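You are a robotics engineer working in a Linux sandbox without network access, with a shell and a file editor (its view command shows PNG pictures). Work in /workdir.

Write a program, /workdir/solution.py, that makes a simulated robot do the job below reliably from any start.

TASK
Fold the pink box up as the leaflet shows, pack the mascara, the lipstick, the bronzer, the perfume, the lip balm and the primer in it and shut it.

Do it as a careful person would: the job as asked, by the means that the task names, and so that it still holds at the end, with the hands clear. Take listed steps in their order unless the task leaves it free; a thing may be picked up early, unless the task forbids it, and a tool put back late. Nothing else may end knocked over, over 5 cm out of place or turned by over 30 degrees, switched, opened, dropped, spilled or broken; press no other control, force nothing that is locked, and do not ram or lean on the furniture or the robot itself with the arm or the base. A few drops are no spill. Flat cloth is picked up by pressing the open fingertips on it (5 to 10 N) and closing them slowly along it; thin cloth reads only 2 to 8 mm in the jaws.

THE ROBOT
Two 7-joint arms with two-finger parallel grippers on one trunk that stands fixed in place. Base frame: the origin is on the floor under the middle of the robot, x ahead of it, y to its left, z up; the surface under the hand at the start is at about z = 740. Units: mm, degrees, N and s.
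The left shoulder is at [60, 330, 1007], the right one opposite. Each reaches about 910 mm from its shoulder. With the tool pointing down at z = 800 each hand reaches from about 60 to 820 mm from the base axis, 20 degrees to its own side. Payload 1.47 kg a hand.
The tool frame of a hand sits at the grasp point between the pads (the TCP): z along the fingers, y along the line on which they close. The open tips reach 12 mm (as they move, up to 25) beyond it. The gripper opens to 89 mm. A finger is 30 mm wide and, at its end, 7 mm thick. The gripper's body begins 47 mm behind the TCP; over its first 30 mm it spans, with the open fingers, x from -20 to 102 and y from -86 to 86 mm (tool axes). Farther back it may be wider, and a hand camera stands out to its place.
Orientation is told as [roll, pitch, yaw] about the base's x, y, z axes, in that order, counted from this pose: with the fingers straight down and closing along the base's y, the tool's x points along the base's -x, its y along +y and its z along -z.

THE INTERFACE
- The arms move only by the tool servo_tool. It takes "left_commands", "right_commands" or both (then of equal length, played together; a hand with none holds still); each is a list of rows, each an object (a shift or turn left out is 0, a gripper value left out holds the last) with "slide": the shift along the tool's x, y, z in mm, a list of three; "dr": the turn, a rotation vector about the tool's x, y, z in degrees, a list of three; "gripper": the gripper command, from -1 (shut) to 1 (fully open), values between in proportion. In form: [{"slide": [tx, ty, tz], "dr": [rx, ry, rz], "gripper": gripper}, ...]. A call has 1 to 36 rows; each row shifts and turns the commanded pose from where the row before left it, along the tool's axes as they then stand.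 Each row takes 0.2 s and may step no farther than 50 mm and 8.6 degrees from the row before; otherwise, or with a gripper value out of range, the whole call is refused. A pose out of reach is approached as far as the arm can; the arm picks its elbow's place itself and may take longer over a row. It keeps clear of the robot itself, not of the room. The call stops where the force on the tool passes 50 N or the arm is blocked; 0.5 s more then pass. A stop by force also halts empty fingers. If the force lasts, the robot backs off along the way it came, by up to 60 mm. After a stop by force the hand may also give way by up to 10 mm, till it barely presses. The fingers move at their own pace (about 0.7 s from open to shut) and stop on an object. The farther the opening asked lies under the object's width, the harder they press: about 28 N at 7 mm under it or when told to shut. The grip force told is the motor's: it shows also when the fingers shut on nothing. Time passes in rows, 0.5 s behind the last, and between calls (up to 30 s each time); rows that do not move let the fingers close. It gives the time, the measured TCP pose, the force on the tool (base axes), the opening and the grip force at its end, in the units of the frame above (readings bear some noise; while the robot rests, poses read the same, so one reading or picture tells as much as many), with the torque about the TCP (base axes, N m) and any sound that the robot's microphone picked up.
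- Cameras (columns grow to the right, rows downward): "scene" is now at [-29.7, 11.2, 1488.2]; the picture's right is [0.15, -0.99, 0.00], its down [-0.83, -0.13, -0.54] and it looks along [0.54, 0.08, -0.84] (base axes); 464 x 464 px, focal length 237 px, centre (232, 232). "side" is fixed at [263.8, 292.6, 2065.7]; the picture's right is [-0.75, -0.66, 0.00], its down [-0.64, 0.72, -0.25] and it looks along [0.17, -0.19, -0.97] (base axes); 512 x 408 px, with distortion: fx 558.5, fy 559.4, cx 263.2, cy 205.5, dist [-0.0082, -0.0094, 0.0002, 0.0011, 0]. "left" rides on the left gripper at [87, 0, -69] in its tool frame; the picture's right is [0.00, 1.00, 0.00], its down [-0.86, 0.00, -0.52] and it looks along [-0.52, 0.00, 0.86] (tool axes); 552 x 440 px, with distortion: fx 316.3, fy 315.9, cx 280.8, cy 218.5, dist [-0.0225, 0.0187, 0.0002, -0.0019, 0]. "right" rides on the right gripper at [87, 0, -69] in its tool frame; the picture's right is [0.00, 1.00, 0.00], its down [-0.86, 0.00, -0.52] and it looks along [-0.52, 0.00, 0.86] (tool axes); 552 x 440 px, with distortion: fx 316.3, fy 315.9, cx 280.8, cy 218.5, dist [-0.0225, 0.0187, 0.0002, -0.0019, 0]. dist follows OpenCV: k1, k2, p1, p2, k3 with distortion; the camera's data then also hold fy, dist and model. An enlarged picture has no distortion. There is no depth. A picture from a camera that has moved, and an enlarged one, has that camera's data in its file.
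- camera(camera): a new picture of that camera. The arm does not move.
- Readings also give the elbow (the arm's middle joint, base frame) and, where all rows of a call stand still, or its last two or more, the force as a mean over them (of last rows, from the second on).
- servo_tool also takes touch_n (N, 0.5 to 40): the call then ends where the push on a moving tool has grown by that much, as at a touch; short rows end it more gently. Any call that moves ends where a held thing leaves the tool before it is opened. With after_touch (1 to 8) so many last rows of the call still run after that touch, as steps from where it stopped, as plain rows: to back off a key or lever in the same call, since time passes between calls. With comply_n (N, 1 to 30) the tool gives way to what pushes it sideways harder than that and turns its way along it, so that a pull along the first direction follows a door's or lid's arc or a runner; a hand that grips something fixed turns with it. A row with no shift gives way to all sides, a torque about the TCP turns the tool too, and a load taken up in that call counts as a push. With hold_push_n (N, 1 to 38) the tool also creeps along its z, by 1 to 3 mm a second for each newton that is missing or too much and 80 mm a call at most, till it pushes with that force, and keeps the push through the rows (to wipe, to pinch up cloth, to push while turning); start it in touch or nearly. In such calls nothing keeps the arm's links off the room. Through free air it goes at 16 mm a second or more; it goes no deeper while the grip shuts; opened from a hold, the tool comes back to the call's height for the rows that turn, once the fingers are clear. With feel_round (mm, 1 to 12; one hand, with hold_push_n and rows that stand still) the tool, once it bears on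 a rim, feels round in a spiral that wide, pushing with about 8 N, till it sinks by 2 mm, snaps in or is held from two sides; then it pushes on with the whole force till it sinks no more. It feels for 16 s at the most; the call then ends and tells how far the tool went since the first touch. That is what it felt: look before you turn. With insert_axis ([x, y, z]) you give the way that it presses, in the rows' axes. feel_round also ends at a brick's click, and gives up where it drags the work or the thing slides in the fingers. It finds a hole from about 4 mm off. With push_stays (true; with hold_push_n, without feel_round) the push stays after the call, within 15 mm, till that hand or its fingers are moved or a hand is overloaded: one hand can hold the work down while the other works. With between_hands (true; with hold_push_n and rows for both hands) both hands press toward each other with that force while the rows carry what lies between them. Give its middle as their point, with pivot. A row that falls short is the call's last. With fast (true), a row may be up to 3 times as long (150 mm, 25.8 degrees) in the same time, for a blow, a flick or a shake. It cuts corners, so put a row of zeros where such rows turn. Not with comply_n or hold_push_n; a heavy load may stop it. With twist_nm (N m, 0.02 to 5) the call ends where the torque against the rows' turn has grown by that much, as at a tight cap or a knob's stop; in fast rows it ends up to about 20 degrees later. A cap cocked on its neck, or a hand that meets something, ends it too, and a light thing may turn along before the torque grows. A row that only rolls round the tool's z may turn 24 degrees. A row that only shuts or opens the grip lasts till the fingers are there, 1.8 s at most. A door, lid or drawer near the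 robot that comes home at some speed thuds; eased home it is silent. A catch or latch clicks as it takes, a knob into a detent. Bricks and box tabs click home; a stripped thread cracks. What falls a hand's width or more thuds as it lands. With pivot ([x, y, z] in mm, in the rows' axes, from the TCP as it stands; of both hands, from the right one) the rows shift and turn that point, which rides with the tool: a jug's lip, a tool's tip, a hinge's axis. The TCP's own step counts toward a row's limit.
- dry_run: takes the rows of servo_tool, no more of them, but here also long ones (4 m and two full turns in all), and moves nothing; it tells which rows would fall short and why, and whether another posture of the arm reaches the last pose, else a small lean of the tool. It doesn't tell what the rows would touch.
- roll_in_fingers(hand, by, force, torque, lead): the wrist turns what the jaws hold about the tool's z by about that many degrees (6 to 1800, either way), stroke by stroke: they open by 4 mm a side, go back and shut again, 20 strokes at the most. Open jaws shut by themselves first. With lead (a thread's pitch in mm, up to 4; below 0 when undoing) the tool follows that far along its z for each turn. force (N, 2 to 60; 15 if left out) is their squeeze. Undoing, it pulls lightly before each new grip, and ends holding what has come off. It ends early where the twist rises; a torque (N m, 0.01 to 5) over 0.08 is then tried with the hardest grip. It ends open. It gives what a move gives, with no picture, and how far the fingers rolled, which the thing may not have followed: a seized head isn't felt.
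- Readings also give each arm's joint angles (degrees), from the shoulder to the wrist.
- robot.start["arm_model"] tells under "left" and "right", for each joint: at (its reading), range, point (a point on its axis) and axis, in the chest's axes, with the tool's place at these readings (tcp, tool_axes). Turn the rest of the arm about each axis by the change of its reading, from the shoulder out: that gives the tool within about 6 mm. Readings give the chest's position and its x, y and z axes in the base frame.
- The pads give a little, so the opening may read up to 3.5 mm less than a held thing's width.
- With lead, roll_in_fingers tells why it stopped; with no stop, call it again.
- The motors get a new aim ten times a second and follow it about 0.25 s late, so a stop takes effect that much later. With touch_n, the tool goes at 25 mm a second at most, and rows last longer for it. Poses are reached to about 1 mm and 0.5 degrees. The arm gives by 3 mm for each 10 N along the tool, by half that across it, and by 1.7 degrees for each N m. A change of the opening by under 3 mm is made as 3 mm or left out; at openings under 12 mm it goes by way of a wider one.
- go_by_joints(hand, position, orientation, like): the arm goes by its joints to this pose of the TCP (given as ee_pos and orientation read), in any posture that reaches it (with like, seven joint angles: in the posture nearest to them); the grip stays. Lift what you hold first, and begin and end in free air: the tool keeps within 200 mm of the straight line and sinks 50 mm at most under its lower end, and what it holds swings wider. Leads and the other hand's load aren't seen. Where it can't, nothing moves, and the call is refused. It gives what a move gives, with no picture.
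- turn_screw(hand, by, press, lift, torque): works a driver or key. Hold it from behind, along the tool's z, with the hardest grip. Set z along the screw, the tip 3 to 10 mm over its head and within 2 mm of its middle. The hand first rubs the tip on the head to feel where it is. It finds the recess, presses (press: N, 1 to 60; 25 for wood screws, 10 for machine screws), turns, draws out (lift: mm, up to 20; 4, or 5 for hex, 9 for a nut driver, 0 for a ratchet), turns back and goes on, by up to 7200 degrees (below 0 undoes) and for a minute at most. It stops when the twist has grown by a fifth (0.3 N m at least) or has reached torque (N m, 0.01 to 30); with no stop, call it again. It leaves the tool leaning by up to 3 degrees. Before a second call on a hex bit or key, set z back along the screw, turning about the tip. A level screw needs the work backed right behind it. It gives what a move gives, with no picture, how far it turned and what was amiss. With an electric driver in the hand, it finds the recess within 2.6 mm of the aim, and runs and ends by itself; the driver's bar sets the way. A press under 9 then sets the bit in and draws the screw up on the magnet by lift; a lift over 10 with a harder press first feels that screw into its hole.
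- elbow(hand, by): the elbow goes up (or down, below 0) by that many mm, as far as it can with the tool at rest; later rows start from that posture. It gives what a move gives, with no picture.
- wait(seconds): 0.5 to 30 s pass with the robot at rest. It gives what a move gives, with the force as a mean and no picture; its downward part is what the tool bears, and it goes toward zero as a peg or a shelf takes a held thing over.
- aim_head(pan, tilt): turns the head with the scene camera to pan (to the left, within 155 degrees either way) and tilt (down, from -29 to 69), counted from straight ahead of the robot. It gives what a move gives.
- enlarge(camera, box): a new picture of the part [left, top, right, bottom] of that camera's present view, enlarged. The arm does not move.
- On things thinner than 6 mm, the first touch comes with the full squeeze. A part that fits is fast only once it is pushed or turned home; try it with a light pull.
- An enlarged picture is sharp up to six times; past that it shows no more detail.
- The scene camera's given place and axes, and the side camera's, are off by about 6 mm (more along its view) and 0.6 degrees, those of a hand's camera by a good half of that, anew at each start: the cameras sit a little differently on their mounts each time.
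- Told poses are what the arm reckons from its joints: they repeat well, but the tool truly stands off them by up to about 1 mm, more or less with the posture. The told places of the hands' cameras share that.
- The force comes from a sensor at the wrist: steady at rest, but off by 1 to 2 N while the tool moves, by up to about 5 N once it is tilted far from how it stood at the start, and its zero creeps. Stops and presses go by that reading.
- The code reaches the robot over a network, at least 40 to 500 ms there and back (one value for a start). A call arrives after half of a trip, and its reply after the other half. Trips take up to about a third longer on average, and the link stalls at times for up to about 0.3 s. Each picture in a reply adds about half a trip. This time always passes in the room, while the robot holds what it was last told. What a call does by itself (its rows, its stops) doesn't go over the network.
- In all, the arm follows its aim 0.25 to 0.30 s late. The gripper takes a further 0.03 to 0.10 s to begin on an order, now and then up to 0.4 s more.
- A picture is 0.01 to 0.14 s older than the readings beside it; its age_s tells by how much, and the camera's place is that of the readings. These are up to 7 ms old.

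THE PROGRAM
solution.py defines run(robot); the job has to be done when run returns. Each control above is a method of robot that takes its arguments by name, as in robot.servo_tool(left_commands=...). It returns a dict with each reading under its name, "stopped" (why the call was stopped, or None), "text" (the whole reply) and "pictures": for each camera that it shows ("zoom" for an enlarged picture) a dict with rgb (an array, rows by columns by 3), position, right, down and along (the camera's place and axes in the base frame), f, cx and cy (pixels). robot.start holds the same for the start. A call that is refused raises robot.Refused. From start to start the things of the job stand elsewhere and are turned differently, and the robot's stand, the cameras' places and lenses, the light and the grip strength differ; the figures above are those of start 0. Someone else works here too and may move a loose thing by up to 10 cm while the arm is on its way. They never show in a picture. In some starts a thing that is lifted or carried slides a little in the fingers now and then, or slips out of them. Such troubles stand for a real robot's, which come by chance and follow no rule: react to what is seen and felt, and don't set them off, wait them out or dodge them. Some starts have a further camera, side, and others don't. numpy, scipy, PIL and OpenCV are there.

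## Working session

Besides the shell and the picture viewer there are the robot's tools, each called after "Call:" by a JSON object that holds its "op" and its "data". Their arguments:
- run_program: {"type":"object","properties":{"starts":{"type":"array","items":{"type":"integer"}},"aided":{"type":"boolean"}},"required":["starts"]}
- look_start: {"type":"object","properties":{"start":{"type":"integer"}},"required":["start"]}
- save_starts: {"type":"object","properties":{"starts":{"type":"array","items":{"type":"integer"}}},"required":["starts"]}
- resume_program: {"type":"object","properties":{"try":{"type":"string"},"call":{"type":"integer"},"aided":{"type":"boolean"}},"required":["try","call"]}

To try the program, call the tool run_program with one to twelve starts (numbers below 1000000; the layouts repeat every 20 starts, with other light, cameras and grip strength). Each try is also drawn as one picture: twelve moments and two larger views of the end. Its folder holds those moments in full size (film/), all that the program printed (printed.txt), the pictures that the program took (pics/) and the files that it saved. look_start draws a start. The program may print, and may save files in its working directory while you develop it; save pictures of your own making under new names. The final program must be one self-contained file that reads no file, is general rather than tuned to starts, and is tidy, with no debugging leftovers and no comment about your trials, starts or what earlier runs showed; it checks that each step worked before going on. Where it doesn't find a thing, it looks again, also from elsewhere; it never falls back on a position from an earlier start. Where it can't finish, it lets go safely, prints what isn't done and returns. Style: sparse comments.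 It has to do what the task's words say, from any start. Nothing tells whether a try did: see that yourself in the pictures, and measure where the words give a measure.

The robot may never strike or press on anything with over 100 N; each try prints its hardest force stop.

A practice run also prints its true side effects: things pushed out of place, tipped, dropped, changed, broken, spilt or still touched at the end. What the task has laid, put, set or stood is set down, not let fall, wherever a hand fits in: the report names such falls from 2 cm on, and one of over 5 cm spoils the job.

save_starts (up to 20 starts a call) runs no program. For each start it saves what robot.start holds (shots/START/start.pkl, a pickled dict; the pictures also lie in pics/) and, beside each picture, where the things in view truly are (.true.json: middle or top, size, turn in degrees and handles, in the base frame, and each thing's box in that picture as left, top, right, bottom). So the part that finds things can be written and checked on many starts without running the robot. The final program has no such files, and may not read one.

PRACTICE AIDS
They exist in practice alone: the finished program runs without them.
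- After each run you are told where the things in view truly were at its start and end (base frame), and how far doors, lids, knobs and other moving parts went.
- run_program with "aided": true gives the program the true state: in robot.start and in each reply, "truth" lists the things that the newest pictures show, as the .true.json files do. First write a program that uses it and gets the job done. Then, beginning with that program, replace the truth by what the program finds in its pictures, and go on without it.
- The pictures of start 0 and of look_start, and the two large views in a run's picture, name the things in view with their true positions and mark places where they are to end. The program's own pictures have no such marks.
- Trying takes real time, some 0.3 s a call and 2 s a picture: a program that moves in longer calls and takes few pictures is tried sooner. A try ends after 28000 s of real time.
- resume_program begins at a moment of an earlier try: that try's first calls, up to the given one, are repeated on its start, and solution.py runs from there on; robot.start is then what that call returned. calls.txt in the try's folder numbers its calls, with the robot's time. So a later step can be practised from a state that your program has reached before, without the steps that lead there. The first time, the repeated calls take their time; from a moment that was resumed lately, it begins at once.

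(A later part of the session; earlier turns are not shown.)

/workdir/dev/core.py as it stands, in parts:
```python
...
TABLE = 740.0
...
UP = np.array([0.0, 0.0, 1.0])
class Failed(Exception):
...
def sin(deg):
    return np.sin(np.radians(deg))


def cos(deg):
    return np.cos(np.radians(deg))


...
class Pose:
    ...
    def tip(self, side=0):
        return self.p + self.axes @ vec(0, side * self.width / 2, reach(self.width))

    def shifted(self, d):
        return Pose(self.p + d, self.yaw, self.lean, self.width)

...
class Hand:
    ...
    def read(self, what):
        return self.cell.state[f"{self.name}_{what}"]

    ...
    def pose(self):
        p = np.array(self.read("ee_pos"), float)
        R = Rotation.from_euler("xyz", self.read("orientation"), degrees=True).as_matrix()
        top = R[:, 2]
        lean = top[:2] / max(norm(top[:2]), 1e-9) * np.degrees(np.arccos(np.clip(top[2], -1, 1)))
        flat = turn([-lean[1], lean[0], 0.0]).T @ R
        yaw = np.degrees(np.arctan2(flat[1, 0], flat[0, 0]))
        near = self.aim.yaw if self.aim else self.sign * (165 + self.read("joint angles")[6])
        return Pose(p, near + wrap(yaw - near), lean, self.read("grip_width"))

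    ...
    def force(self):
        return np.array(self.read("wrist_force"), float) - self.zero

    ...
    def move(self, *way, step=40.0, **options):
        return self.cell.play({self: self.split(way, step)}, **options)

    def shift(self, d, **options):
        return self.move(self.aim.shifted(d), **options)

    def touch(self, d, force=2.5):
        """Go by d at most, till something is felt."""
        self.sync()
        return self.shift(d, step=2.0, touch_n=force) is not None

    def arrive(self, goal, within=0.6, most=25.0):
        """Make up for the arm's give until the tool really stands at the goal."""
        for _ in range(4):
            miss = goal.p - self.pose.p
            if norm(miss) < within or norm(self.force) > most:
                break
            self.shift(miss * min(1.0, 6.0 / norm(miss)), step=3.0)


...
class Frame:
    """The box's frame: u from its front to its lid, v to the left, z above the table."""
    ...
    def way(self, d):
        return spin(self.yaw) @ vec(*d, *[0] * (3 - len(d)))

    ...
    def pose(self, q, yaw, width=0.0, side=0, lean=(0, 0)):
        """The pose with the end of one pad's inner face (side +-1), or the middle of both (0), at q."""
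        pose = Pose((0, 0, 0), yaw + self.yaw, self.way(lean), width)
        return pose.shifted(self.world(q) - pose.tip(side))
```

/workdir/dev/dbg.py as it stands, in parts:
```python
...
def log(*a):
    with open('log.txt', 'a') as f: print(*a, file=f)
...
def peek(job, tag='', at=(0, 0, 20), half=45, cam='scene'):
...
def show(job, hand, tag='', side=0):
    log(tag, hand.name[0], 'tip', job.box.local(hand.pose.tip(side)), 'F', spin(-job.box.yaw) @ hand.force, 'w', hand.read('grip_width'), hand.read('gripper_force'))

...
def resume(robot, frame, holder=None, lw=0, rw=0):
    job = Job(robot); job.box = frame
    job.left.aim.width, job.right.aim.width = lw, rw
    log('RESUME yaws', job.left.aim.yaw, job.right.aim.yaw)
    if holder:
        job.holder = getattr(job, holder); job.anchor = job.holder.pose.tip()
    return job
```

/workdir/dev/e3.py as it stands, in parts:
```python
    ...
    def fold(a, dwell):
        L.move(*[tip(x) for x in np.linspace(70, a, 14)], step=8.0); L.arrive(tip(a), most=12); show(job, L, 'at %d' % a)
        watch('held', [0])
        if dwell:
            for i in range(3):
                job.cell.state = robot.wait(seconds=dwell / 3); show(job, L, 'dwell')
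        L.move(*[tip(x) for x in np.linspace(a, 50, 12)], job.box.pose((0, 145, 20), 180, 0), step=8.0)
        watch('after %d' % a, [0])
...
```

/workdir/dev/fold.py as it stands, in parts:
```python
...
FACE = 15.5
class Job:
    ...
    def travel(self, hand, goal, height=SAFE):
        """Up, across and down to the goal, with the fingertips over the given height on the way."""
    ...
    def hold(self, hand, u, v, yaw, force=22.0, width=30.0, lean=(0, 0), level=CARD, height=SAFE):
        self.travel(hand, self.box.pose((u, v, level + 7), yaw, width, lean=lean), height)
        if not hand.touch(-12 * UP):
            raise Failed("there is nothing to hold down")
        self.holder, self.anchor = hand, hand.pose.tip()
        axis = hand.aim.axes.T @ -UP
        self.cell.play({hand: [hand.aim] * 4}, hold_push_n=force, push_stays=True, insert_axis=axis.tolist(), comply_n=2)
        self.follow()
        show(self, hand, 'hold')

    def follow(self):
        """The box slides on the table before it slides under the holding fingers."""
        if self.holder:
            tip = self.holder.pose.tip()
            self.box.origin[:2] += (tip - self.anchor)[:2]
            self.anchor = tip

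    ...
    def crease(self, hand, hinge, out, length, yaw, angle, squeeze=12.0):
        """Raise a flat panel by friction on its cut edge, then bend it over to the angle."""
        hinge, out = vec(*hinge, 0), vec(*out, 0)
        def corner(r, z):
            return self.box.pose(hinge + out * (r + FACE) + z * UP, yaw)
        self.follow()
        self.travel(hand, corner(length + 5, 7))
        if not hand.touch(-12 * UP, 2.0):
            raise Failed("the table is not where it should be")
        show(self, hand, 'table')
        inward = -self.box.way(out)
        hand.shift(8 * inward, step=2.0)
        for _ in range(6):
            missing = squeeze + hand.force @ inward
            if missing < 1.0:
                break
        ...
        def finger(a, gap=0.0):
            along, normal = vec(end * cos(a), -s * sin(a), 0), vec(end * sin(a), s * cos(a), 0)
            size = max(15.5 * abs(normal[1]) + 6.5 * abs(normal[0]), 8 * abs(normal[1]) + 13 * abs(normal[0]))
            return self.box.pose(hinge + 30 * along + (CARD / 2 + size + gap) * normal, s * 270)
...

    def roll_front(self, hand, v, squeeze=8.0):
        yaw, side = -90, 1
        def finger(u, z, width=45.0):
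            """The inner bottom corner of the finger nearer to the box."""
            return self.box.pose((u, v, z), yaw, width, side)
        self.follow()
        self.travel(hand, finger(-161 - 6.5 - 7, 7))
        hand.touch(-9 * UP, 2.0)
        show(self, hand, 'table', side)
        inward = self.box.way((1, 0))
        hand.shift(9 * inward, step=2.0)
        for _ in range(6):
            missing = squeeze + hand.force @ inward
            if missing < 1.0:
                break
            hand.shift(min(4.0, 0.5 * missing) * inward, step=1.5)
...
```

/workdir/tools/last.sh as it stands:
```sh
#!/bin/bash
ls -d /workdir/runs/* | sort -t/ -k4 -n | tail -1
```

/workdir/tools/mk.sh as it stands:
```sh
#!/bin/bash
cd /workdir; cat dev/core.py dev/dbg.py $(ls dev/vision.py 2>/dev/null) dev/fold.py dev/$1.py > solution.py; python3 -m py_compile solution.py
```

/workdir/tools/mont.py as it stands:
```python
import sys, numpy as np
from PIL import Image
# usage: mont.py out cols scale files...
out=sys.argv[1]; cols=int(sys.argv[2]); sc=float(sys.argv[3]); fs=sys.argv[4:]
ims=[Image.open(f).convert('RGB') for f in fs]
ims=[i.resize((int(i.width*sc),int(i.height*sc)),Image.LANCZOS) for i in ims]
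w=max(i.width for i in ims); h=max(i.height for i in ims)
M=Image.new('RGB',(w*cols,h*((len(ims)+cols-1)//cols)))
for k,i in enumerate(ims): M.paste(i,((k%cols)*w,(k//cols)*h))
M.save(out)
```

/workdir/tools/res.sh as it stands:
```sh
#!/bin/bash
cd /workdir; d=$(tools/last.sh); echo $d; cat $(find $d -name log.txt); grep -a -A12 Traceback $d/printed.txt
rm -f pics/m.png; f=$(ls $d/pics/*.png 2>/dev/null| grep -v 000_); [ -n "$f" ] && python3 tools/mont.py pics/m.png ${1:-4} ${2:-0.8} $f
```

```bash
cd /workdir && tools/res.sh 4 0.85
```

```text
/workdir/runs/020_start0
RESUME yaws 268.2 -271.79999999999995
   # stopped in row 3 (right hand): the held thing left the tool; the commanded pose is now the measured one
hold l tip [45.2 70.   2.3] F [-4.   0.9 20.4] w 31.7 3.8
FRAME (array([377.1, 210.2]), -1.8) -> [376. 209.] -1.8 bwall=0 fwall=0 Lbear=66 Lfear=68 Llidwing=0 Lside=69 lid=-0 Rbear=68
table r tip [-174.1  -19.9    4.9] F [-0.2  0.1  0. ] w 44.9 0.0
edge r tip [-142.   -19.5    4.8] F [-0.3  0.1  0.1] w 44.9 0.1
lift 50 r tip [-110.6  -19.8   74. ] F [-0.2  0.1 -0.1] w 44.9 0.2
SEE lift 50 t=168 bwall=0 fwall=0 innerwall=-0 Lbear=66 Lfear=68 Lside=69 Rfear=68 walltop=-0 [([376.0, 209.0, 741.0], -92.0, 0)]
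SEE lift 50 t=168 bwall=0 fwall=0 innerwall=-0 Lbear=66 Lfear=68 Lside=69 Rfear=68 walltop=-0 [([376.0, 209.0, 741.0], -92.0, 0)]
lift 90 r tip [-79.8 -19.5  87.5] F [-0.4 -0.   0.3] w 44.9 0.1
SEE lift 90 t=170 bwall=0 fwall=0 innerwall=-0 Lbear=66 Lfear=68 Lside=69 Rfear=68 walltop=-0 [([376.0, 209.0, 741.0], -92.0, 0)]
SEE lift 90 t=170 bwall=0 fwall=0 innerwall=-0 Lbear=66 Lfear=68 Lside=69 Rfear=68 walltop=-0 [([376.0, 209.0, 741.0], -92.0, 0)]
roll 45 r tip [-55.2 -20.2  73.2] F [-0.   0.3  0. ] w 44.9 0.2
SEE roll 45 t=173 bwall=0 fwall=0 innerwall=-0 Lbear=66 Lfear=68 Lside=69 Rfear=68 Rside=70 walltop=-0 [([376.0, 209.0, 741.0], -92.0, 0)]
SEE roll 45 t=173 bwall=0 fwall=0 innerwall=-0 Lbear=66 Lfear=68 Lside=69 Rfear=68 Rside=70 walltop=-0 [([376.0, 209.0, 741.0], -92.0, 0)]
roll 90 r tip [-43.1 -19.7  51.6] F [-0.1  0.1  0.2] w 44.9 0.1
SEE roll 90 t=174 bwall=0 fwall=0 innerwall=-0 Lbear=66 Lfear=68 Lside=69 Rfear=68 Rside=70 walltop=-0 [([377.0, 209.0, 741.0], -92.0, 0)]
SEE roll 90 t=174 bwall=0 fwall=0 innerwall=-0 Lbear=66 Lfear=68 Lside=69 Rfear=68 Rside=70 walltop=-0 [([377.0, 209.0, 741.0], -92.0, 0)]
roll 135 r tip [-47.9 -19.8  31.5] F [-0.   0.1  0. ] w 26.9 0.0
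SEE roll 135 t=176 bwall=0 fwall=0 innerwall=-0 Lbear=66 Lfear=68 Lside=69 Rfear=68 Rside=70 walltop=-0 [([377.0, 209.0, 741.0], -92.0, 0)]
SEE roll 135 t=176 bwall=0 fwall=0 innerwall=-0 Lbear=66 Lfear=68 Lside=69 Rfear=68 Rside=70 walltop=-0 [([377.0, 209.0, 741.0], -92.0, 0)]
roll 165 r tip [-60.1 -20.1  23.5] F [ 0.3  0.  -0.1] w 14.9 0.0
SEE roll 165 t=178 bwall=0 fwall=0 innerwall=-0 Lbear=66 Lfear=68 Lside=69 Rfear=68 Rside=70 walltop=-0 [([377.0, 209.0, 741.0], -92.0, 0)]
SEE roll 165 t=178 bwall=0 fwall=0 innerwall=-0 Lbear=66 Lfear=68 Lside=69 Rfear=68 Rside=70 walltop=-0 [([377.0, 209.0, 741.0], -92.0, 0)]
pinch r tip [-65.5 -20.5  20.9] F [-0.2 -0.   0. ] w 6.0 0.1
SEE pinch t=180 bwall=0 fwall=-0 innerwall=-0 Lbear=66 Lfear=68 Lside=69 Rfear=68 Rside=70 walltop=-0 [([377.0, 209.0, 741.0], -92.0, 0)]
SEE pinch t=180 bwall=0 fwall=-0 innerwall=-0 Lbear=66 Lfear=68 Lside=69 Rfear=68 Rside=70 walltop=-0 [([377.0, 209.0, 741.0], -92.0, 0)]
open r tip [-48.6 -20.3  21. ] F [ 0.  -0.1 -0.1] w 40.1 0.0
SEE open t=182 bwall=0 fwall=-0 innerwall=-0 Lbear=66 Lfear=68 Lside=69 Rfear=68 Rside=70 walltop=-0 [([377.0, 209.0, 741.0], -92.0, 0)]
SEE open t=182 bwall=0 fwall=-0 innerwall=-0 Lbear=66 Lfear=68 Lside=69 Rfear=68 Rside=70 walltop=-0 [([377.0, 209.0, 741.0], -92.0, 0)]
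```

```bash
cd /workdir && python3 - <<'E'
s=open('dev/core.py').read()
old=s[s.index('    def touch(self, d'):s.index('    def arrive(')]
new='''    def press(self, d, force, most, first=0.0, stiffness=2.0):
        """Go along d, by the given way at most, till the steady push there is about the force."""
        gone, step = 0.0, first
        while True:
            if step:
                self.shift(step * d, step=2.5)
                gone += step
            missing = force + self.force @ d
            if missing < 1.0:
                return True
            step = min(most - gone, 4.0, max(missing / stiffness, 2.0 if missing > force - 1.0 else 0.0))
            if step < 0.2:
                return False

'''
s=s.replace(old,new)
open('dev/core.py','w').write(s)
s=open('dev/fold.py').read()
s=s.replace('''        if not hand.touch(-12 * UP):
            raise Failed("there is nothing to hold down")''','''        if not hand.press(-UP, 4.0, 14.0, 8.5, 3.3):
            raise Failed("there is nothing to hold down")''')
s=s.replace('''        if not hand.touch(-12 * UP):
            raise Failed("the box is not there")
        level = hand.pose.tip()[2] - TABLE - 2.5
''','''        if not hand.press(-UP, 12.0, 16.0, 10.0, 3.3):
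            raise Failed("the box is not there")
        level = hand.aim.tip()[2] - TABLE
''')
old=s[s.index("        if not hand.touch(-12 * UP, 2.0):"):s.index("        self.follow()\n        show(self, hand, 'edge')")]
s=s.replace(old,'''        hand.press(-UP, 2.2, 11.0, 7.5, 3.3)
        show(self, hand, 'table')
        inward = -self.box.way(out)
        if not hand.press(inward, squeeze, 22.0, 8.0):
            raise Failed("the edge was not felt")
''')
old=s[s.index("        hand.touch(-9 * UP, 2.0)"):s.index("        self.follow()\n        show(self, hand, 'edge', side)")]
s=s.replace(old,'''        hand.press(-UP, 2.2, 9.5, 7.5, 3.3)
        show(self, hand, 'table', side)
        inward = self.box.way((1, 0))
        if not hand.press(inward, squeeze, 22.0, 9.0):
            raise Failed("the edge was not felt")
''')
open('dev/fold.py','w').write(s)
E
grep -n camera runs/020_start0/calls.txt | head -3
cat > dev/e6.py <<'E'

def run(robot):
    job = resume(robot, Frame(376, 209, -1.8), 'left', 30, 0)
    L, R = job.left, job.right
    job.travel(R, job.box.pose((-150, -200, 130), -90, 45))
    job.roll_front(R, -20)
E
tools/mk.sh e6; sed -n 70,86p runs/020_start0/calls.txt
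```

```text
10:10 28.1 s camera
27:27 56.8 s camera
42:42 83.0 s camera
70 127.5 s servo_tool
71 128.8 s servo_tool
72 129.8 s servo_tool
73 133.6 s servo_tool
74 135.8 s servo_tool
75 138.7 s servo_tool
76 140.3 s servo_tool
77 141.7 s servo_tool
78 141.8 s camera
79 147.4 s servo_tool
80 149.8 s servo_tool
81 152.9 s servo_tool
82 154.5 s servo_tool
83 156.1 s servo_tool
84 157.3 s servo_tool
85 158.5 s servo_tool
86 159.7 s servo_tool
```

Call:
{"op": "resume_program", "data": {"try": "020_start0", "call": 78, "aided": true}}

```text
start 0: the program crashed; ended at 160 s after 10 calls; force stops 0; side effects: sample box is still touched; picture: runs/021_start0/film.png
truly, at the start (base frame, mm): pink box middle [430.0, 180.0, 741.0], turned -91.0 degrees; mascara middle [505.0, -78.0, 757.0], turned -105.0 degrees; pink box inside top [431.0, 180.0, 743.0], turned -91.0 degrees; lipstick middle [582.0, -86.0, 758.0], turned -105.0 degrees; bronzer middle [425.0, -30.0, 757.0], turned -105.0 degrees; perfume middle [558.0, -177.0, 761.0], turned -105.0 degrees; lip balm middle [460.0, -163.0, 758.0], turned -105.0 degrees; primer middle [398.0, -122.0, 760.0], turned -105.0 degrees; pink box right side middle [428.0, 57.0, 741.0], turned to 0.0 degrees (shut 90.0, open 0.0); pink box back wall middle [523.0, 179.0, 741.0], turned to -0.0 degrees (shut 90.0, open 0.0); pink box right back ear middle [521.0, 56.0, 741.0], turned to 0.0 degrees (shut 90.0, open 0.0); pink box front wall middle [336.0, 181.0, 741.0], turned to -0.0 degrees (shut 90.0, open 0.0); pink box right front ear middle [333.0, 58.0, 741.0], turned to 0.0 degrees (shut 90.0, open 0.0); pink box wall top middle [311.0, 181.0, 741.0], turned to -0.0 degrees (shut 90.0, open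 0.0); small work board middle [486.0, -104.0, 744.0], turned -105.0 degrees; pink box inner wall middle [287.0, 181.0, 741.0], turned to -0.0 degrees (shut 90.0, open 0.0)
truly, at the end (base frame, mm): pink box middle [376.0, 209.0, 741.0], turned -92.0 degrees; mascara middle [505.0, -78.0, 757.0], turned -105.0 degrees; pink box inside top [378.0, 209.0, 743.0], turned -92.0 degrees; lipstick middle [582.0, -86.0, 758.0], turned -105.0 degrees; perfume middle [558.0, -177.0, 761.0], turned -105.0 degrees; lip balm middle [460.0, -163.0, 758.0], turned -105.0 degrees; pink box left back ear middle [457.0, 295.0, 769.0], turned to 66.4 degrees (shut 90.0, open 0.0); pink box inner wall middle [234.0, 213.0, 742.0], turned to -0.0 degrees (shut 90.0, open 0.0); pink box left side middle [379.0, 318.0, 762.0], turned to 69.4 degrees (shut 90.0, open 0.0); pink box wall top middle [258.0, 213.0, 742.0], turned to -0.0 degrees (shut 90.0, open 0.0); pink box front wall middle [283.0, 212.0, 742.0], turned to 0.0 degrees (shut 90.0, open 0.0); pink box back wall middle [469.0, 207.0, 741.0], turned to 0.0 degrees (shut 90.0, open 0.0); pink box right front ear middle [295.0, 126.0, 770.0], turned to 68.0 degrees (shut 90.0, open 0.0); pink box left front ear middle [300.0, 297.0, 770.0], turned to 67.9 degrees (shut 90.0, open 0.0); pink box left lid wing middle [563.0, 317.0, 742.0], turned to 0.0 degrees (shut 90.0, open 0.0); pink box lid middle [557.0, 204.0, 742.0], turned to -0.0 degrees (shut 90.0, open 0.0)
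truly, parts that move: pink box right side turns from 90 (shut) to 0 (open) degrees: 0 at the start, 0 to 69.5 on the way, 69.5 at the end; pink box back wall turns from 90 (shut) to 0 (open) degrees: -0 at the start, -0 to -0 on the way, 0 at the end; pink box right back ear turns from 90 (shut) to 0 (open) degrees: 0 at the start, 0 to 68.3 on the way, 68.3 at the end; pink box front wall turns from 90 (shut) to 0 (open) degrees: -0 at the start, -0 to -0 on the way, 0 at the end; pink box right front ear turns from 90 (shut) to 0 (open) degrees: 0 at the start, 0 to 68 on the way, 68 at the end; pink box wall top turns from 90 (shut) to 0 (open) degrees: -0 at the start, -0 to -0 on the way, -0 at the end; pink box inner wall turns from 90 (shut) to 0 (open) degrees: -0 at the start, -0 to -0 on the way, -0 at the end; pink box left front ear turns from 90 (shut) to 0 (open) degrees: 67.9 at the start, 67.9 to 67.9 on the way, 67.9 at the end
Traceback (most recent call last):
  File "solution.py", line 404, in run
    job.roll_front(R, -20)
    ~~~~~~~~~~~~~~^^^^^^^^
  File "solution.py", line 378, in roll_front
    raise Failed("the edge was not felt")
<run_path>.Failed: the edge was not felt
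```

```bash
cd /workdir && tools/res.sh 4 0.85
```

```text
/workdir/runs/021_start0
RESUME yaws 268.2 -271.79982546685324
table r tip [-174.4  -19.2    4.3] F [ 0.  -0.5 -0.2] w 44.9 0.1
Traceback (most recent call last):
  File "solution.py", line 404, in run
    job.roll_front(R, -20)
    ~~~~~~~~~~~~~~^^^^^^^^
  File "solution.py", line 378, in roll_front
    raise Failed("the edge was not felt")
<run_path>.Failed: the edge was not felt
```

```bash
cd /workdir && cat > dev/e7.py <<'E'

def run(robot):
    job = resume(robot, Frame(376, 209, -1.8), 'left', 30, 0)
    L, R = job.left, job.right
    play = job.cell.play
    def spy(plan, **k):
        r = play(plan, **k)
        for h in plan:
            log(h.name, len(plan[h]), k, 'aim', h.aim.p, round(h.aim.yaw, 1), h.aim.lean, 'is', h.pose.p, round(h.pose.yaw, 1), h.pose.lean, h.read('joint angles'))
        log(job.cell.state['text'][-400:].replace('\n', ' | '))
        return r
    job.cell.play = spy
    log(R.pose.p, R.pose.yaw, R.pose.lean)
    job.travel(R, job.box.pose((-150, -200, 130), -90, 45))
    job.travel(R, job.box.pose((-174, -20, 7), -90, 45, 1))
    R.shift(-7.5 * UP, step=2.5)
    R.shift(0 * UP, step=2.5)
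E
tools/mk.sh e7
```

```text
(no output)
```

Call:
{"op": "resume_program", "data": {"try": "020_start0", "call": 78, "aided": true}}

```text
start 0: the program ran to its end; ended at 155 s after 5 calls; force stops 0; side effects: sample box is still touched; picture: runs/022_start0/film.png
truly, at the start (base frame, mm): pink box middle [430.0, 180.0, 741.0], turned -91.0 degrees; mascara middle [505.0, -78.0, 757.0], turned -105.0 degrees; pink box inside top [431.0, 180.0, 743.0], turned -91.0 degrees; lipstick middle [582.0, -86.0, 758.0], turned -105.0 degrees; bronzer middle [425.0, -30.0, 757.0], turned -105.0 degrees; perfume middle [558.0, -177.0, 761.0], turned -105.0 degrees; lip balm middle [460.0, -163.0, 758.0], turned -105.0 degrees; primer middle [398.0, -122.0, 760.0], turned -105.0 degrees; pink box right side middle [428.0, 57.0, 741.0], turned to 0.0 degrees (shut 90.0, open 0.0); pink box back wall middle [523.0, 179.0, 741.0], turned to -0.0 degrees (shut 90.0, open 0.0); pink box right back ear middle [521.0, 56.0, 741.0], turned to 0.0 degrees (shut 90.0, open 0.0); pink box front wall middle [336.0, 181.0, 741.0], turned to -0.0 degrees (shut 90.0, open 0.0); pink box right front ear middle [333.0, 58.0, 741.0], turned to 0.0 degrees (shut 90.0, open 0.0); pink box wall top middle [311.0, 181.0, 741.0], turned to -0.0 degrees (shut 90.0, open 0.0); small work board middle [486.0, -104.0, 744.0], turned -105.0 degrees; pink box inner wall middle [287.0, 181.0, 741.0], turned to -0.0 degrees (shut 90.0, open 0.0)
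truly, at the end (base frame, mm): pink box middle [376.0, 209.0, 741.0], turned -92.0 degrees; mascara middle [505.0, -78.0, 757.0], turned -105.0 degrees; pink box inside top [378.0, 209.0, 743.0], turned -92.0 degrees; lipstick middle [582.0, -86.0, 758.0], turned -105.0 degrees; bronzer middle [425.0, -30.0, 757.0], turned -105.0 degrees; perfume middle [558.0, -177.0, 761.0], turned -105.0 degrees; lip balm middle [460.0, -163.0, 758.0], turned -105.0 degrees; primer middle [398.0, -122.0, 760.0], turned -105.0 degrees; pink box left back ear middle [457.0, 295.0, 769.0], turned to 66.4 degrees (shut 90.0, open 0.0); pink box left side middle [379.0, 318.0, 762.0], turned to 69.4 degrees (shut 90.0, open 0.0); pink box inner wall middle [234.0, 213.0, 742.0], turned to -0.0 degrees (shut 90.0, open 0.0); pink box wall top middle [258.0, 213.0, 742.0], turned to -0.0 degrees (shut 90.0, open 0.0); pink box back wall middle [469.0, 207.0, 741.0], turned to 0.0 degrees (shut 90.0, open 0.0); pink box front wall middle [283.0, 212.0, 742.0], turned to 0.0 degrees (shut 90.0, open 0.0); pink box right front ear middle [295.0, 126.0, 770.0], turned to 68.0 degrees (shut 90.0, open 0.0); pink box left lid wing middle [563.0, 317.0, 742.0], turned to 0.0 degrees (shut 90.0, open 0.0)
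truly, parts that move: pink box right side turns from 90 (shut) to 0 (open) degrees: 0 at the start, 0 to 0 on the way, 0 at the end; pink box back wall turns from 90 (shut) to 0 (open) degrees: -0 at the start, -0 to -0 on the way, 0 at the end; pink box right back ear turns from 90 (shut) to 0 (open) degrees: 0 at the start, 0 to 68.3 on the way, 68.3 at the end; pink box front wall turns from 90 (shut) to 0 (open) degrees: -0 at the start, -0 to -0 on the way, 0 at the end; pink box right front ear turns from 90 (shut) to 0 (open) degrees: 0 at the start, 0 to 68 on the way, 68 at the end; pink box wall top turns from 90 (shut) to 0 (open) degrees: -0 at the start, -0 to -0 on the way, -0 at the end; pink box inner wall turns from 90 (shut) to 0 (open) degrees: -0 at the start, -0 to -0 on the way, -0 at the end; pink box left back ear turns from 90 (shut) to 0 (open) degrees: 66.4 at the start, 66.4 to 66.4 on the way, 66.4 at the end
```

```bash
cd /workdir && tools/res.sh 4 0.85
```

```text
/workdir/runs/022_start0
RESUME yaws 268.2 -271.79982546685324
[ 399.8 -200.7  898.8] -271.79982546685324 [ 0.2 -0.1]
right 25 {} aim [219.8  13.8 893.3] -91.8 [0. 0.] is [219.7  14.3 892.8] -92.0 [-0.  -0.1] [56.3, -11.5, 8.7, 142.2, 2.3, 49.2, -24.7]
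05, -0.02] | right_moment: [-0.02, 0.01, 0.02] | right_grip_width: 44.9 | right_gripper_force: 0.0 | right_joint angles: [56.3, -11.5, 8.7, 142.2, 2.3, 49.2, -24.7] | right_elbow: [48.9, -331.9, 1304.1] | right joints allow a turn about the tool's z of: [240.0, -150.0] | chest position: [-0.3, -0.1, 1007.2] | chest axes: [[1.0, 0.0, 0.0003], [0.0, 1.0, 0.0002], [-0.0003, -0.0002, 1.0]] | head pan, tilt: [8.8, 57.0]
right 9 {} aim [179.  195.2 828.3] -91.8 [0. 0.] is [178.2 194.6 827.9] -91.6 [0.  0.1] [66.9, 23.3, 11.3, 111.0, -6.1, 46.4, -6.9]
 -0.2, 0.0] | right_moment: [0.01, 0.0, 0.02] | right_grip_width: 44.9 | right_gripper_force: 0.1 | right_joint angles: [66.9, 23.3, 11.3, 111.0, -6.1, 46.4, -6.9] | right_elbow: [115.0, -175.9, 1256.0] | right joints allow a turn about the tool's z of: [210.0, -200.0] | chest position: [-0.3, -0.1, 1007.2] | chest axes: [[1.0, 0.0, 0.0004], [0.0, 1.0, 0.0002], [-0.0004, -0.0002, 1.0]] | head pan, tilt: [8.8, 57.0]
right 12 {'touch_n': 5} aim [179.  195.2 770.3] -91.8 [0. 0.] is [178.2 194.7 770.2] -91.6 [0.  0.1] [67.4, 29.7, 10.4, 112.2, -8.2, 39.0, -5.5]
-0.2, 0.2] | right_moment: [0.02, 0.01, 0.03] | right_grip_width: 44.9 | right_gripper_force: 0.0 | right_joint angles: [67.4, 29.7, 10.4, 112.2, -8.2, 39.0, -5.5] | right_elbow: [124.0, -151.0, 1236.0] | right joints allow a turn about the tool's z of: [210.0, -200.0] | chest position: [-0.3, -0.1, 1007.2] | chest axes: [[1.0, 0.0, 0.0003], [0.0, 1.0, 0.0002], [-0.0003, -0.0002, 1.0]] | head pan, tilt: [8.8, 57.0]
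right 3 {} aim [179.  195.2 762.8] -91.8 [0. 0.] is [178.1 194.8 767.6] -91.6 [0.  0.1] [67.4, 30.0, 10.4, 112.2, -8.3, 38.6, -5.4]
0.2, -0.2] | right_moment: [0.02, 0.02, 0.02] | right_grip_width: 44.9 | right_gripper_force: 0.0 | right_joint angles: [67.4, 30.0, 10.4, 112.2, -8.3, 38.6, -5.4] | right_elbow: [125.0, -150.1, 1234.9] | right joints allow a turn about the tool's z of: [210.0, -200.0] | chest position: [-0.3, -0.1, 1007.2] | chest axes: [[1.0, 0.0, 0.0003], [0.0, 1.0, 0.0002], [-0.0003, -0.0002, 1.0]] | head pan, tilt: [8.8, 57.0]
right 1 {} aim [179.  195.2 762.8] -91.8 [0. 0.] is [178.1 194.8 767.6] -91.6 [0.  0.1] [67.4, 30.0, 10.4, 112.2, -8.3, 38.6, -5.4]
06, -0.02] | right_moment: [0.04, 0.02, 0.02] | right_grip_width: 44.9 | right_gripper_force: 0.1 | right_joint angles: [67.4, 30.0, 10.4, 112.2, -8.3, 38.6, -5.4] | right_elbow: [125.0, -150.1, 1234.9] | right joints allow a turn about the tool's z of: [210.0, -200.0] | chest position: [-0.3, -0.1, 1007.2] | chest axes: [[1.0, 0.0, 0.0003], [0.0, 1.0, 0.0002], [-0.0003, -0.0002, 1.0]] | head pan, tilt: [8.8, 57.0]
```

```bash
cd /workdir && python3 - <<'E'
import pickle,numpy as np
for s in (0,5):
    d=pickle.load(open(f'shots/{s}/start.pkl','rb'))
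    m=d['arm_model']
    for h in ('left','right'):
        print(h)
        print({k:v for k,v in m[h].items() if k!='joints'} if isinstance(m[h],dict) else m[h])
        for j in m[h].get('joints',[]): print('  ',j)
print(d['text'][-1500:])
E
```

```text
left
{'at': [48.99, -9.2, -20.03, 116.76, -3.34, 71.98, -149.7], 'range': [[-175.0, 175.0], [-116.0, 118.0], [-175.0, 175.0], [-3.0, 181.0], [-175.0, 175.0], [-95.0, 178.0], [-175.0, 175.0]], 'point': [[60.0, 330.0, 0.0], [60.0, 330.0, 0.0], [29.3, 365.3, 289.2], [74.8, 340.4, 297.1], [379.1, 168.2, 264.4], [379.1, 168.2, 264.4], [444.7, 130.1, 167.3]], 'axis': [[0.0, 0.0, -1.0], [0.7546, 0.6562, 0.0], [0.1049, -0.1206, -0.9871], [0.4872, 0.8716, -0.0547], [-0.8214, 0.4786, 0.3103], [0.5036, 0.8639, 0.0006], [0.0006, -0.001, 1.0]], 'slides': [False, False, False, False, False, False, False], 'tcp': [444.6, 130.2, 17.5], 'tool_axes': [[-1.0, -0.0011, 0.0006], [-0.0011, 1.0, 0.001], [-0.0006, 0.001, -1.0]]}
right
{'at': [20.2, -22.42, -2.21, 127.35, -0.86, 75.08, -161.69], 'range': [[-175.0, 175.0], [-116.0, 118.0], [-175.0, 175.0], [-3.0, 181.0], [-175.0, 175.0], [-95.0, 178.0], [-175.0, 175.0]], 'point': [[60.0, -330.0, 0.0], [60.0, -330.0, 0.0], [-44.9, -368.6, 270.8], [1.3, -353.7, 290.9], [334.7, -244.2, 277.5], [334.7, -244.2, 277.5], [406.8, -220.3, 180.4]], 'axis': [[0.0, 0.0, 1.0], [-0.3453, 0.9385, 0.0], [-0.358, -0.1317, 0.9244], [-0.3116, 0.9501, 0.0147], [0.9169, 0.3047, -0.2577], [-0.3153, 0.949, 0.0002], [-0.0004, 0.0, -1.0]], 'slides': [False, False, False, False, False, False, False], 'tcp': [406.7, -220.2, 30.6], 'tool_axes': [[-1.0, -0.0012, 0.0004], [-0.0012, 1.0, 0.0], [-0.0004, 0.0, -1.0]]}
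left
{'at': [48.64, -20.78, -12.25, 120.29, -4.42, 80.11, -142.1], 'range': [[-175.0, 175.0], [-116.0, 118.0], [-175.0, 175.0], [-3.0, 181.0], [-175.0, 175.0], [-95.0, 178.0], [-175.0, 175.0]], 'point': [[60.0, 330.0, 0.0], [60.0, 330.0, 0.0], [-8.7, 408.0, 273.9], [31.4, 379.4, 292.1], [311.6, 168.5, 309.3], [311.6, 168.5, 309.3], [371.6, 121.9, 212.3]], 'axis': [[0.0, 0.0, -1.0], [0.7506, 0.6608, 0.0], [0.2345, -0.2663, -0.9349], [0.6024, 0.7946, -0.0753], [-0.7771, 0.6054, 0.1721], [0.6146, 0.7888, 0.0006], [-0.0001, -0.0007, 1.0]], 'slides': [False, False, False, False, False, False, False], 'tcp': [371.6, 122.0, 62.5], 'tool_axes': [[-1.0, 0.0005, -0.0001], [0.0005, 1.0, 0.0007], [0.0001, 0.0007, -1.0]]}
right
{'at': [28.23, -18.87, -6.73, 117.8, -2.13, 81.15, -157.46], 'range': [[-175.0, 175.0], [-116.0, 118.0], [-175.0, 175.0], [-3.0, 181.0], [-175.0, 175.0], [-95.0, 178.0], [-175.0, 175.0]], 'point': [[60.0, -330.0, 0.0], [60.0, -330.0, 0.0], [-23.5, -374.8, 277.3], [22.9, -356.9, 294.1], [348.4, -227.3, 316.7], [348.4, -227.3, 316.7], [418.5, -198.6, 219.5]], 'axis': [[0.0, 0.0, 1.0], [-0.473, 0.8811, 0.0], [-0.285, -0.153, 0.9463], [-0.372, 0.9275, 0.0379], [0.9143, 0.3732, -0.1573], [-0.3777, 0.9259, 0.0013], [-0.0037, -0.0001, -1.0]], 'slides': [False, False, False, False, False, False, False], 'tcp': [417.9, -198.6, 69.7], 'tool_axes': [[-1.0, 0.0061, 0.0037], [0.0061, 1.0, -0.0002], [-0.0037, -0.0001, -1.0]]}
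clock: 0.0
left_ee_pos: [371.4, 122.0, 1069.4]
left_orientation: [0.0, 0.0, 0.0]
left_wrist_force: [0.0, 0.0, 0.0]
left_moment: [0.0, 0.0, 0.0]
left_grip_width: 88.8
left_gripper_force: 0.0
left_joint angles: [48.6, -20.8, -12.2, 120.3, -4.4, 80.1, -142.1]
left_elbow: [31.0, 379.1, 1299.0]
right_ee_pos: [418.0, -198.6, 1076.6]
right_orientation: [0.0, 0.2, -0.3]
right_wrist_force: [0.0, 0.0, 0.0]
right_moment: [0.0, 0.0, 0.0]
right_grip_width: 88.8
right_gripper_force: 0.0
right_joint angles: [28.2, -18.9, -6.7, 117.8, -2.1, 81.2, -157.5]
right_elbow: [23.0, -357.2, 1301.1]
chest position: [0.0, -0.2, 1007.0]
chest axes: [[1.0, 0.0, 0.0], [0.0, 1.0, 0.0], [0.0, 0.0, 1.0]]
head pan, tilt: [8.1, 52.2]
```

```bash
cd /workdir && python3 - <<'E'
s=open('dev/fold.py').read()
s=s.replace("def finger(u, z, width=45.0):","def finger(u, z, width=0.0):")
open('dev/fold.py','w').write(s)
E
sed -i 's/-90, 45))/-90, 0))/' dev/e6.py; tools/mk.sh e6
```

```text
(no output)
```

Call:
{"op": "resume_program", "data": {"try": "020_start0", "call": 78, "aided": true}}

```text
start 0: the program ran to its end; ended at 178 s after 34 calls; force stops 0; side effects: sample box is still touched; picture: runs/023_start0/film.png
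truly, at the start (base frame, mm): pink box middle [430.0, 180.0, 741.0], turned -91.0 degrees; mascara middle [505.0, -78.0, 757.0], turned -105.0 degrees; pink box inside top [431.0, 180.0, 743.0], turned -91.0 degrees; lipstick middle [582.0, -86.0, 758.0], turned -105.0 degrees; bronzer middle [425.0, -30.0, 757.0], turned -105.0 degrees; perfume middle [558.0, -177.0, 761.0], turned -105.0 degrees; lip balm middle [460.0, -163.0, 758.0], turned -105.0 degrees; primer middle [398.0, -122.0, 760.0], turned -105.0 degrees; pink box right side middle [428.0, 57.0, 741.0], turned to 0.0 degrees (shut 90.0, open 0.0); pink box back wall middle [523.0, 179.0, 741.0], turned to -0.0 degrees (shut 90.0, open 0.0); pink box right back ear middle [521.0, 56.0, 741.0], turned to 0.0 degrees (shut 90.0, open 0.0); pink box front wall middle [336.0, 181.0, 741.0], turned to -0.0 degrees (shut 90.0, open 0.0); pink box right front ear middle [333.0, 58.0, 741.0], turned to 0.0 degrees (shut 90.0, open 0.0); pink box wall top middle [311.0, 181.0, 741.0], turned to -0.0 degrees (shut 90.0, open 0.0); small work board middle [486.0, -104.0, 744.0], turned -105.0 degrees; pink box inner wall middle [287.0, 181.0, 741.0], turned to -0.0 degrees (shut 90.0, open 0.0)
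truly, at the end (base frame, mm): pink box middle [379.0, 209.0, 741.0], turned -91.0 degrees; mascara middle [505.0, -78.0, 757.0], turned -105.0 degrees; pink box inside top [380.0, 209.0, 743.0], turned -91.0 degrees; lipstick middle [582.0, -86.0, 758.0], turned -105.0 degrees; bronzer middle [425.0, -30.0, 757.0], turned -105.0 degrees; perfume middle [558.0, -177.0, 761.0], turned -105.0 degrees; lip balm middle [460.0, -163.0, 758.0], turned -105.0 degrees; primer middle [398.0, -122.0, 760.0], turned -105.0 degrees; pink box left back ear middle [459.0, 295.0, 769.0], turned to 66.4 degrees (shut 90.0, open 0.0); pink box front wall middle [285.0, 211.0, 742.0], turned to -0.0 degrees (shut 90.0, open 0.0); pink box left side middle [381.0, 318.0, 762.0], turned to 69.4 degrees (shut 90.0, open 0.0); pink box wall top middle [260.0, 212.0, 741.0], turned to -0.6 degrees (shut 90.0, open 0.0); pink box right front ear middle [298.0, 126.0, 770.0], turned to 68.0 degrees (shut 90.0, open 0.0); pink box inner wall middle [236.0, 213.0, 741.0], turned to -0.2 degrees (shut 90.0, open 0.0); pink box back wall middle [472.0, 207.0, 742.0], turned to 0.0 degrees (shut 90.0, open 0.0); pink box left front ear middle [302.0, 297.0, 770.0], turned to 67.8 degrees (shut 90.0, open 0.0)
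truly, parts that move: pink box right side turns from 90 (shut) to 0 (open) degrees: 0 at the start, 0 to 0 on the way, 0 at the end; pink box back wall turns from 90 (shut) to 0 (open) degrees: -0 at the start, -0 to -0 on the way, 0 at the end; pink box right back ear turns from 90 (shut) to 0 (open) degrees: 0 at the start, 0 to 68.3 on the way, 68.3 at the end; pink box front wall turns from 90 (shut) to 0 (open) degrees: -0 at the start, -0 to -0 on the way, -0 at the end; pink box right front ear turns from 90 (shut) to 0 (open) degrees: 0 at the start, 0 to 68 on the way, 68 at the end; pink box wall top turns from 90 (shut) to 0 (open) degrees: -0 at the start, -0.9 to -0 on the way, -0.6 at the end; pink box inner wall turns from 90 (shut) to 0 (open) degrees: -0 at the start, -0.9 to -0 on the way, -0.2 at the end; pink box left back ear turns from 90 (shut) to 0 (open) degrees: 66.4 at the start, 66.4 to 66.4 on the way, 66.4 at the end
```

```bash
cd /workdir && tools/res.sh 4 0.85
```

```text
/workdir/runs/023_start0
RESUME yaws 268.2 -271.79982546685324
table r tip [-175.8  -20.    -2. ] F [ 0.1 -0.3  0.1] w 0.0 22.2
edge r tip [-168.   -20.8   -3.1] F [-7.  -2.5  0.4] w 0.0 22.7
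lift 50 r tip [-131.1  -19.8   67.5] F [-0.2  0.1 -0.2] w 0.0 23.1
SEE lift 50 t=164 bwall=0 fwall=-0 innerwall=-0 Lbear=66 Lfear=68 Lside=69 Rfear=68 walltop=-1 [([379.0, 209.0, 741.0], -91.0, 0)]
SEE lift 50 t=164 bwall=0 fwall=-0 innerwall=-0 Lbear=66 Lfear=68 Lside=69 Rfear=68 walltop=-1 [([379.0, 209.0, 741.0], -91.0, 0)]
lift 90 r tip [-80.3 -19.8  81.7] F [-0.1 -0.   0.1] w 0.0 22.7
SEE lift 90 t=167 bwall=0 fwall=-0 innerwall=-0 Lbear=66 Lfear=68 Lside=69 Rfear=68 walltop=-1 [([379.0, 209.0, 741.0], -91.0, 0)]
SEE lift 90 t=167 bwall=0 fwall=-0 innerwall=-0 Lbear=66 Lfear=68 Lside=69 Rfear=68 walltop=-1 [([379.0, 209.0, 741.0], -91.0, 0)]
roll 45 r tip [-56.2 -20.3  66.9] F [-0.2  0.2  0.1] w 44.4 0.0
SEE roll 45 t=169 bwall=0 fwall=-0 innerwall=-0 Lbear=66 Lfear=68 Lside=69 Rfear=68 walltop=-1 [([379.0, 209.0, 741.0], -91.0, 0)]
SEE roll 45 t=169 bwall=0 fwall=-0 innerwall=-0 Lbear=66 Lfear=68 Lside=69 Rfear=68 walltop=-1 [([379.0, 209.0, 741.0], -91.0, 0)]
roll 90 r tip [-44.8 -19.7  46.2] F [-0.   0.2  0.1] w 44.4 0.1
SEE roll 90 t=171 bwall=0 fwall=-0 innerwall=-0 Lbear=66 Lfear=68 Lside=69 Rfear=68 walltop=-1 [([379.0, 209.0, 741.0], -91.0, 0)]
SEE roll 90 t=171 bwall=0 fwall=-0 innerwall=-0 Lbear=66 Lfear=68 Lside=69 Rfear=68 walltop=-1 [([379.0, 209.0, 741.0], -91.0, 0)]
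roll 135 r tip [-49.  -20.   25.7] F [-0.1  0.4  0. ] w 26.9 0.1
SEE roll 135 t=173 bwall=0 fwall=-0 innerwall=-0 Lbear=66 Lfear=68 Lside=69 Rfear=68 walltop=-1 [([379.0, 209.0, 741.0], -91.0, 0)]
SEE roll 135 t=173 bwall=0 fwall=-0 innerwall=-0 Lbear=66 Lfear=68 Lside=69 Rfear=68 walltop=-1 [([379.0, 209.0, 741.0], -91.0, 0)]
roll 165 r tip [-60.7 -19.9  18. ] F [ 0.1 -0.1  0. ] w 15.1 0.0
SEE roll 165 t=175 bwall=0 fwall=-0 innerwall=-0 Lbear=66 Lfear=68 Lside=69 Rfear=68 walltop=-1 [([379.0, 209.0, 741.0], -91.0, 0)]
SEE roll 165 t=175 bwall=0 fwall=-0 innerwall=-0 Lbear=66 Lfear=68 Lside=69 Rfear=68 walltop=-1 [([379.0, 209.0, 741.0], -91.0, 0)]
pinch r tip [-66.4 -20.   15.7] F [-0.   0.1  0.1] w 6.0 0.0
SEE pinch t=176 bwall=0 fwall=-0 innerwall=-0 Lbear=66 Lfear=68 Lside=69 Rfear=68 walltop=-1 [([379.0, 209.0, 741.0], -91.0, 0)]
SEE pinch t=176 bwall=0 fwall=-0 innerwall=-0 Lbear=66 Lfear=68 Lside=69 Rfear=68 walltop=-1 [([379.0, 209.0, 741.0], -91.0, 0)]
open r tip [-49.5 -20.   15.4] F [-0.2  0.1 -0.3] w 40.1 0.0
SEE open t=178 bwall=0 fwall=-0 innerwall=-0 Lbear=66 Lfear=68 Lside=69 Rfear=68 walltop=-1 [([379.0, 209.0, 741.0], -91.0, 0)]
SEE open t=178 bwall=0 fwall=-0 innerwall=-0 Lbear=66 Lfear=68 Lside=69 Rfear=68 walltop=-1 [([379.0, 209.0, 741.0], -91.0, 0)]
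```

```bash
cd /workdir && python3 - <<'E'
s=open('dev/fold.py').read()
s=s[:s.index("    def roll_front(")]
s+='''    def roll_front(self, hand, v, squeeze=10.0):
        def finger(u, z, width=0.0):
            """The inner bottom corner of the finger nearer to the box."""
            return self.box.pose((u, v, z), -90, width, 1)
        def blade(u, z, yaw=0.0):
            return self.box.pose((u - FACE * cos(yaw) + 6.5 * sin(yaw), v, z), yaw)
        self.follow()
        self.travel(hand, blade(-161 - 6, 7))
        hand.press(-UP, 2.2, 9.0, 7.5, 3.3)
        show(self, hand, 'table')
        inward = self.box.way((1, 0))
        if not hand.press(inward, squeeze, 22.0, 9.0):
            raise Failed("the edge was not felt")
        self.follow()
        show(self, hand, 'edge')
        give = hand.aim.p - blade(-161, 0).p
        def lift(a):
            r = np.interp(a, [50, 80], [89, 78])
            return blade(-72 - 1.5 * sin(a) - 89 * cos(a), r * sin(a) + 1.5 * (1 - cos(a))).shifted(give * np.interp(a, [50, 90], [1, 0]))
        def roll(b):
            r = np.interp(b, [0, 60], [35, 28])
            u = -72 + 3.5 * min(1, b / 60) + r * sin(b) - 1.5 * cos(b) - 6.5 * np.interp(b, [80, 100], [1, 0])
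            return finger(u, 44.5 + r * cos(b) + 1.5 * sin(b), np.interp(b, [100, 120], [45, min(45, u + 74.5)]))
        def stage(tag, way):
            hand.move(*way, step=8.0); show(self, hand, tag, 1); peek(self, tag, cam=hand.name); peek(self, tag, (-70, 0, 30), 35)
        stage('lift 50', [lift(a) for a in np.linspace(0, 50, 20)[1:]])
        stage('lift 85', [lift(a) for a in np.linspace(50, 85, 10)[1:]] + [blade(-81, 79, yaw) for yaw in np.linspace(0, -90, 12)])
        stage('roll 45', [roll(b) for b in np.arange(0, 46, 7.5)])
        stage('roll 90', [roll(b) for b in np.arange(45, 91, 7.5)[1:]])
        stage('roll 135', [roll(b) for b in np.arange(90, 136, 7.5)[1:]])
        stage('roll 165', [roll(b) for b in np.arange(135, 166, 7.5)[1:]])
        stage('pinch', [self.box.pose((-68.5, v, 15), -90, 6)] * 4)
        stage('open', [self.box.pose((-68.5, v, 15), -90, 40)] * 4)
'''
open('dev/fold.py','w').write(s)
E
sed -i 's/130), -90, 0))/130), 0, 0))/' dev/e6.py; tools/mk.sh e6
```

```text
(no output)
```

Call:
{"op": "resume_program", "data": {"try": "020_start0", "call": 78, "aided": true}}

```text
start 0: the program ran to its end; ended at 186 s after 37 calls; force stops 0; side effects: sample box is still touched; sample box inner is still touched; picture: runs/024_start0/film.png
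truly, at the start (base frame, mm): pink box middle [430.0, 180.0, 741.0], turned -91.0 degrees; mascara middle [505.0, -78.0, 757.0], turned -105.0 degrees; pink box inside top [431.0, 180.0, 743.0], turned -91.0 degrees; lipstick middle [582.0, -86.0, 758.0], turned -105.0 degrees; bronzer middle [425.0, -30.0, 757.0], turned -105.0 degrees; perfume middle [558.0, -177.0, 761.0], turned -105.0 degrees; lip balm middle [460.0, -163.0, 758.0], turned -105.0 degrees; primer middle [398.0, -122.0, 760.0], turned -105.0 degrees; pink box right side middle [428.0, 57.0, 741.0], turned to 0.0 degrees (shut 90.0, open 0.0); pink box back wall middle [523.0, 179.0, 741.0], turned to -0.0 degrees (shut 90.0, open 0.0); pink box right back ear middle [521.0, 56.0, 741.0], turned to 0.0 degrees (shut 90.0, open 0.0); pink box front wall middle [336.0, 181.0, 741.0], turned to -0.0 degrees (shut 90.0, open 0.0); pink box right front ear middle [333.0, 58.0, 741.0], turned to 0.0 degrees (shut 90.0, open 0.0); pink box wall top middle [311.0, 181.0, 741.0], turned to -0.0 degrees (shut 90.0, open 0.0); small work board middle [486.0, -104.0, 744.0], turned -105.0 degrees; pink box inner wall middle [287.0, 181.0, 741.0], turned to -0.0 degrees (shut 90.0, open 0.0)
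truly, at the end (base frame, mm): pink box middle [382.0, 209.0, 741.0], turned -91.0 degrees; mascara middle [505.0, -78.0, 757.0], turned -105.0 degrees; pink box inside top [384.0, 209.0, 743.0], turned -91.0 degrees; lipstick middle [582.0, -86.0, 758.0], turned -105.0 degrees; bronzer middle [425.0, -30.0, 757.0], turned -105.0 degrees; perfume middle [558.0, -177.0, 761.0], turned -105.0 degrees; lip balm middle [460.0, -163.0, 758.0], turned -105.0 degrees; primer middle [398.0, -122.0, 760.0], turned -105.0 degrees; pink box wall top middle [318.0, 210.0, 786.0], turned to 45.8 degrees (shut 90.0, open 0.0); pink box front wall middle [313.0, 210.0, 763.0], turned to 96.0 degrees (shut 90.0, open 0.0); pink box inner wall middle [340.0, 210.0, 797.0], turned to 15.0 degrees (shut 90.0, open 0.0); pink box left back ear middle [462.0, 297.0, 770.0], turned to 66.3 degrees (shut 90.0, open 0.0); pink box left side middle [384.0, 319.0, 761.0], turned to 67.0 degrees (shut 90.0, open 0.0); pink box right front ear middle [327.0, 122.0, 770.0], turned to 121.2 degrees (shut 90.0, open 0.0); pink box back wall middle [476.0, 207.0, 741.0], turned to 0.0 degrees (shut 90.0, open 0.0); pink box left front ear middle [330.0, 299.0, 770.0], turned to 121.2 degrees (shut 90.0, open 0.0)
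truly, parts that move: pink box right side turns from 90 (shut) to 0 (open) degrees: 0 at the start, 0 to 0 on the way, 0 at the end; pink box back wall turns from 90 (shut) to 0 (open) degrees: -0 at the start, -0 to -0 on the way, 0 at the end; pink box right back ear turns from 90 (shut) to 0 (open) degrees: 0 at the start, 0 to 68.3 on the way, 68.3 at the end; pink box front wall turns from 90 (shut) to 0 (open) degrees: -0 at the start, -0 to 100.5 on the way, 96 at the end; pink box right front ear turns from 90 (shut) to 0 (open) degrees: 0 at the start, 0 to 121.2 on the way, 121.2 at the end; pink box wall top turns from 90 (shut) to 0 (open) degrees: -0 at the start, -1.8 to 45.8 on the way, 45.8 at the end; pink box inner wall turns from 90 (shut) to 0 (open) degrees: -0 at the start, -1.3 to 15.1 on the way, 15 at the end; pink box left back ear turns from 90 (shut) to 0 (open) degrees: 66.4 at the start, 66.3 to 66.4 on the way, 66.3 at the end
```

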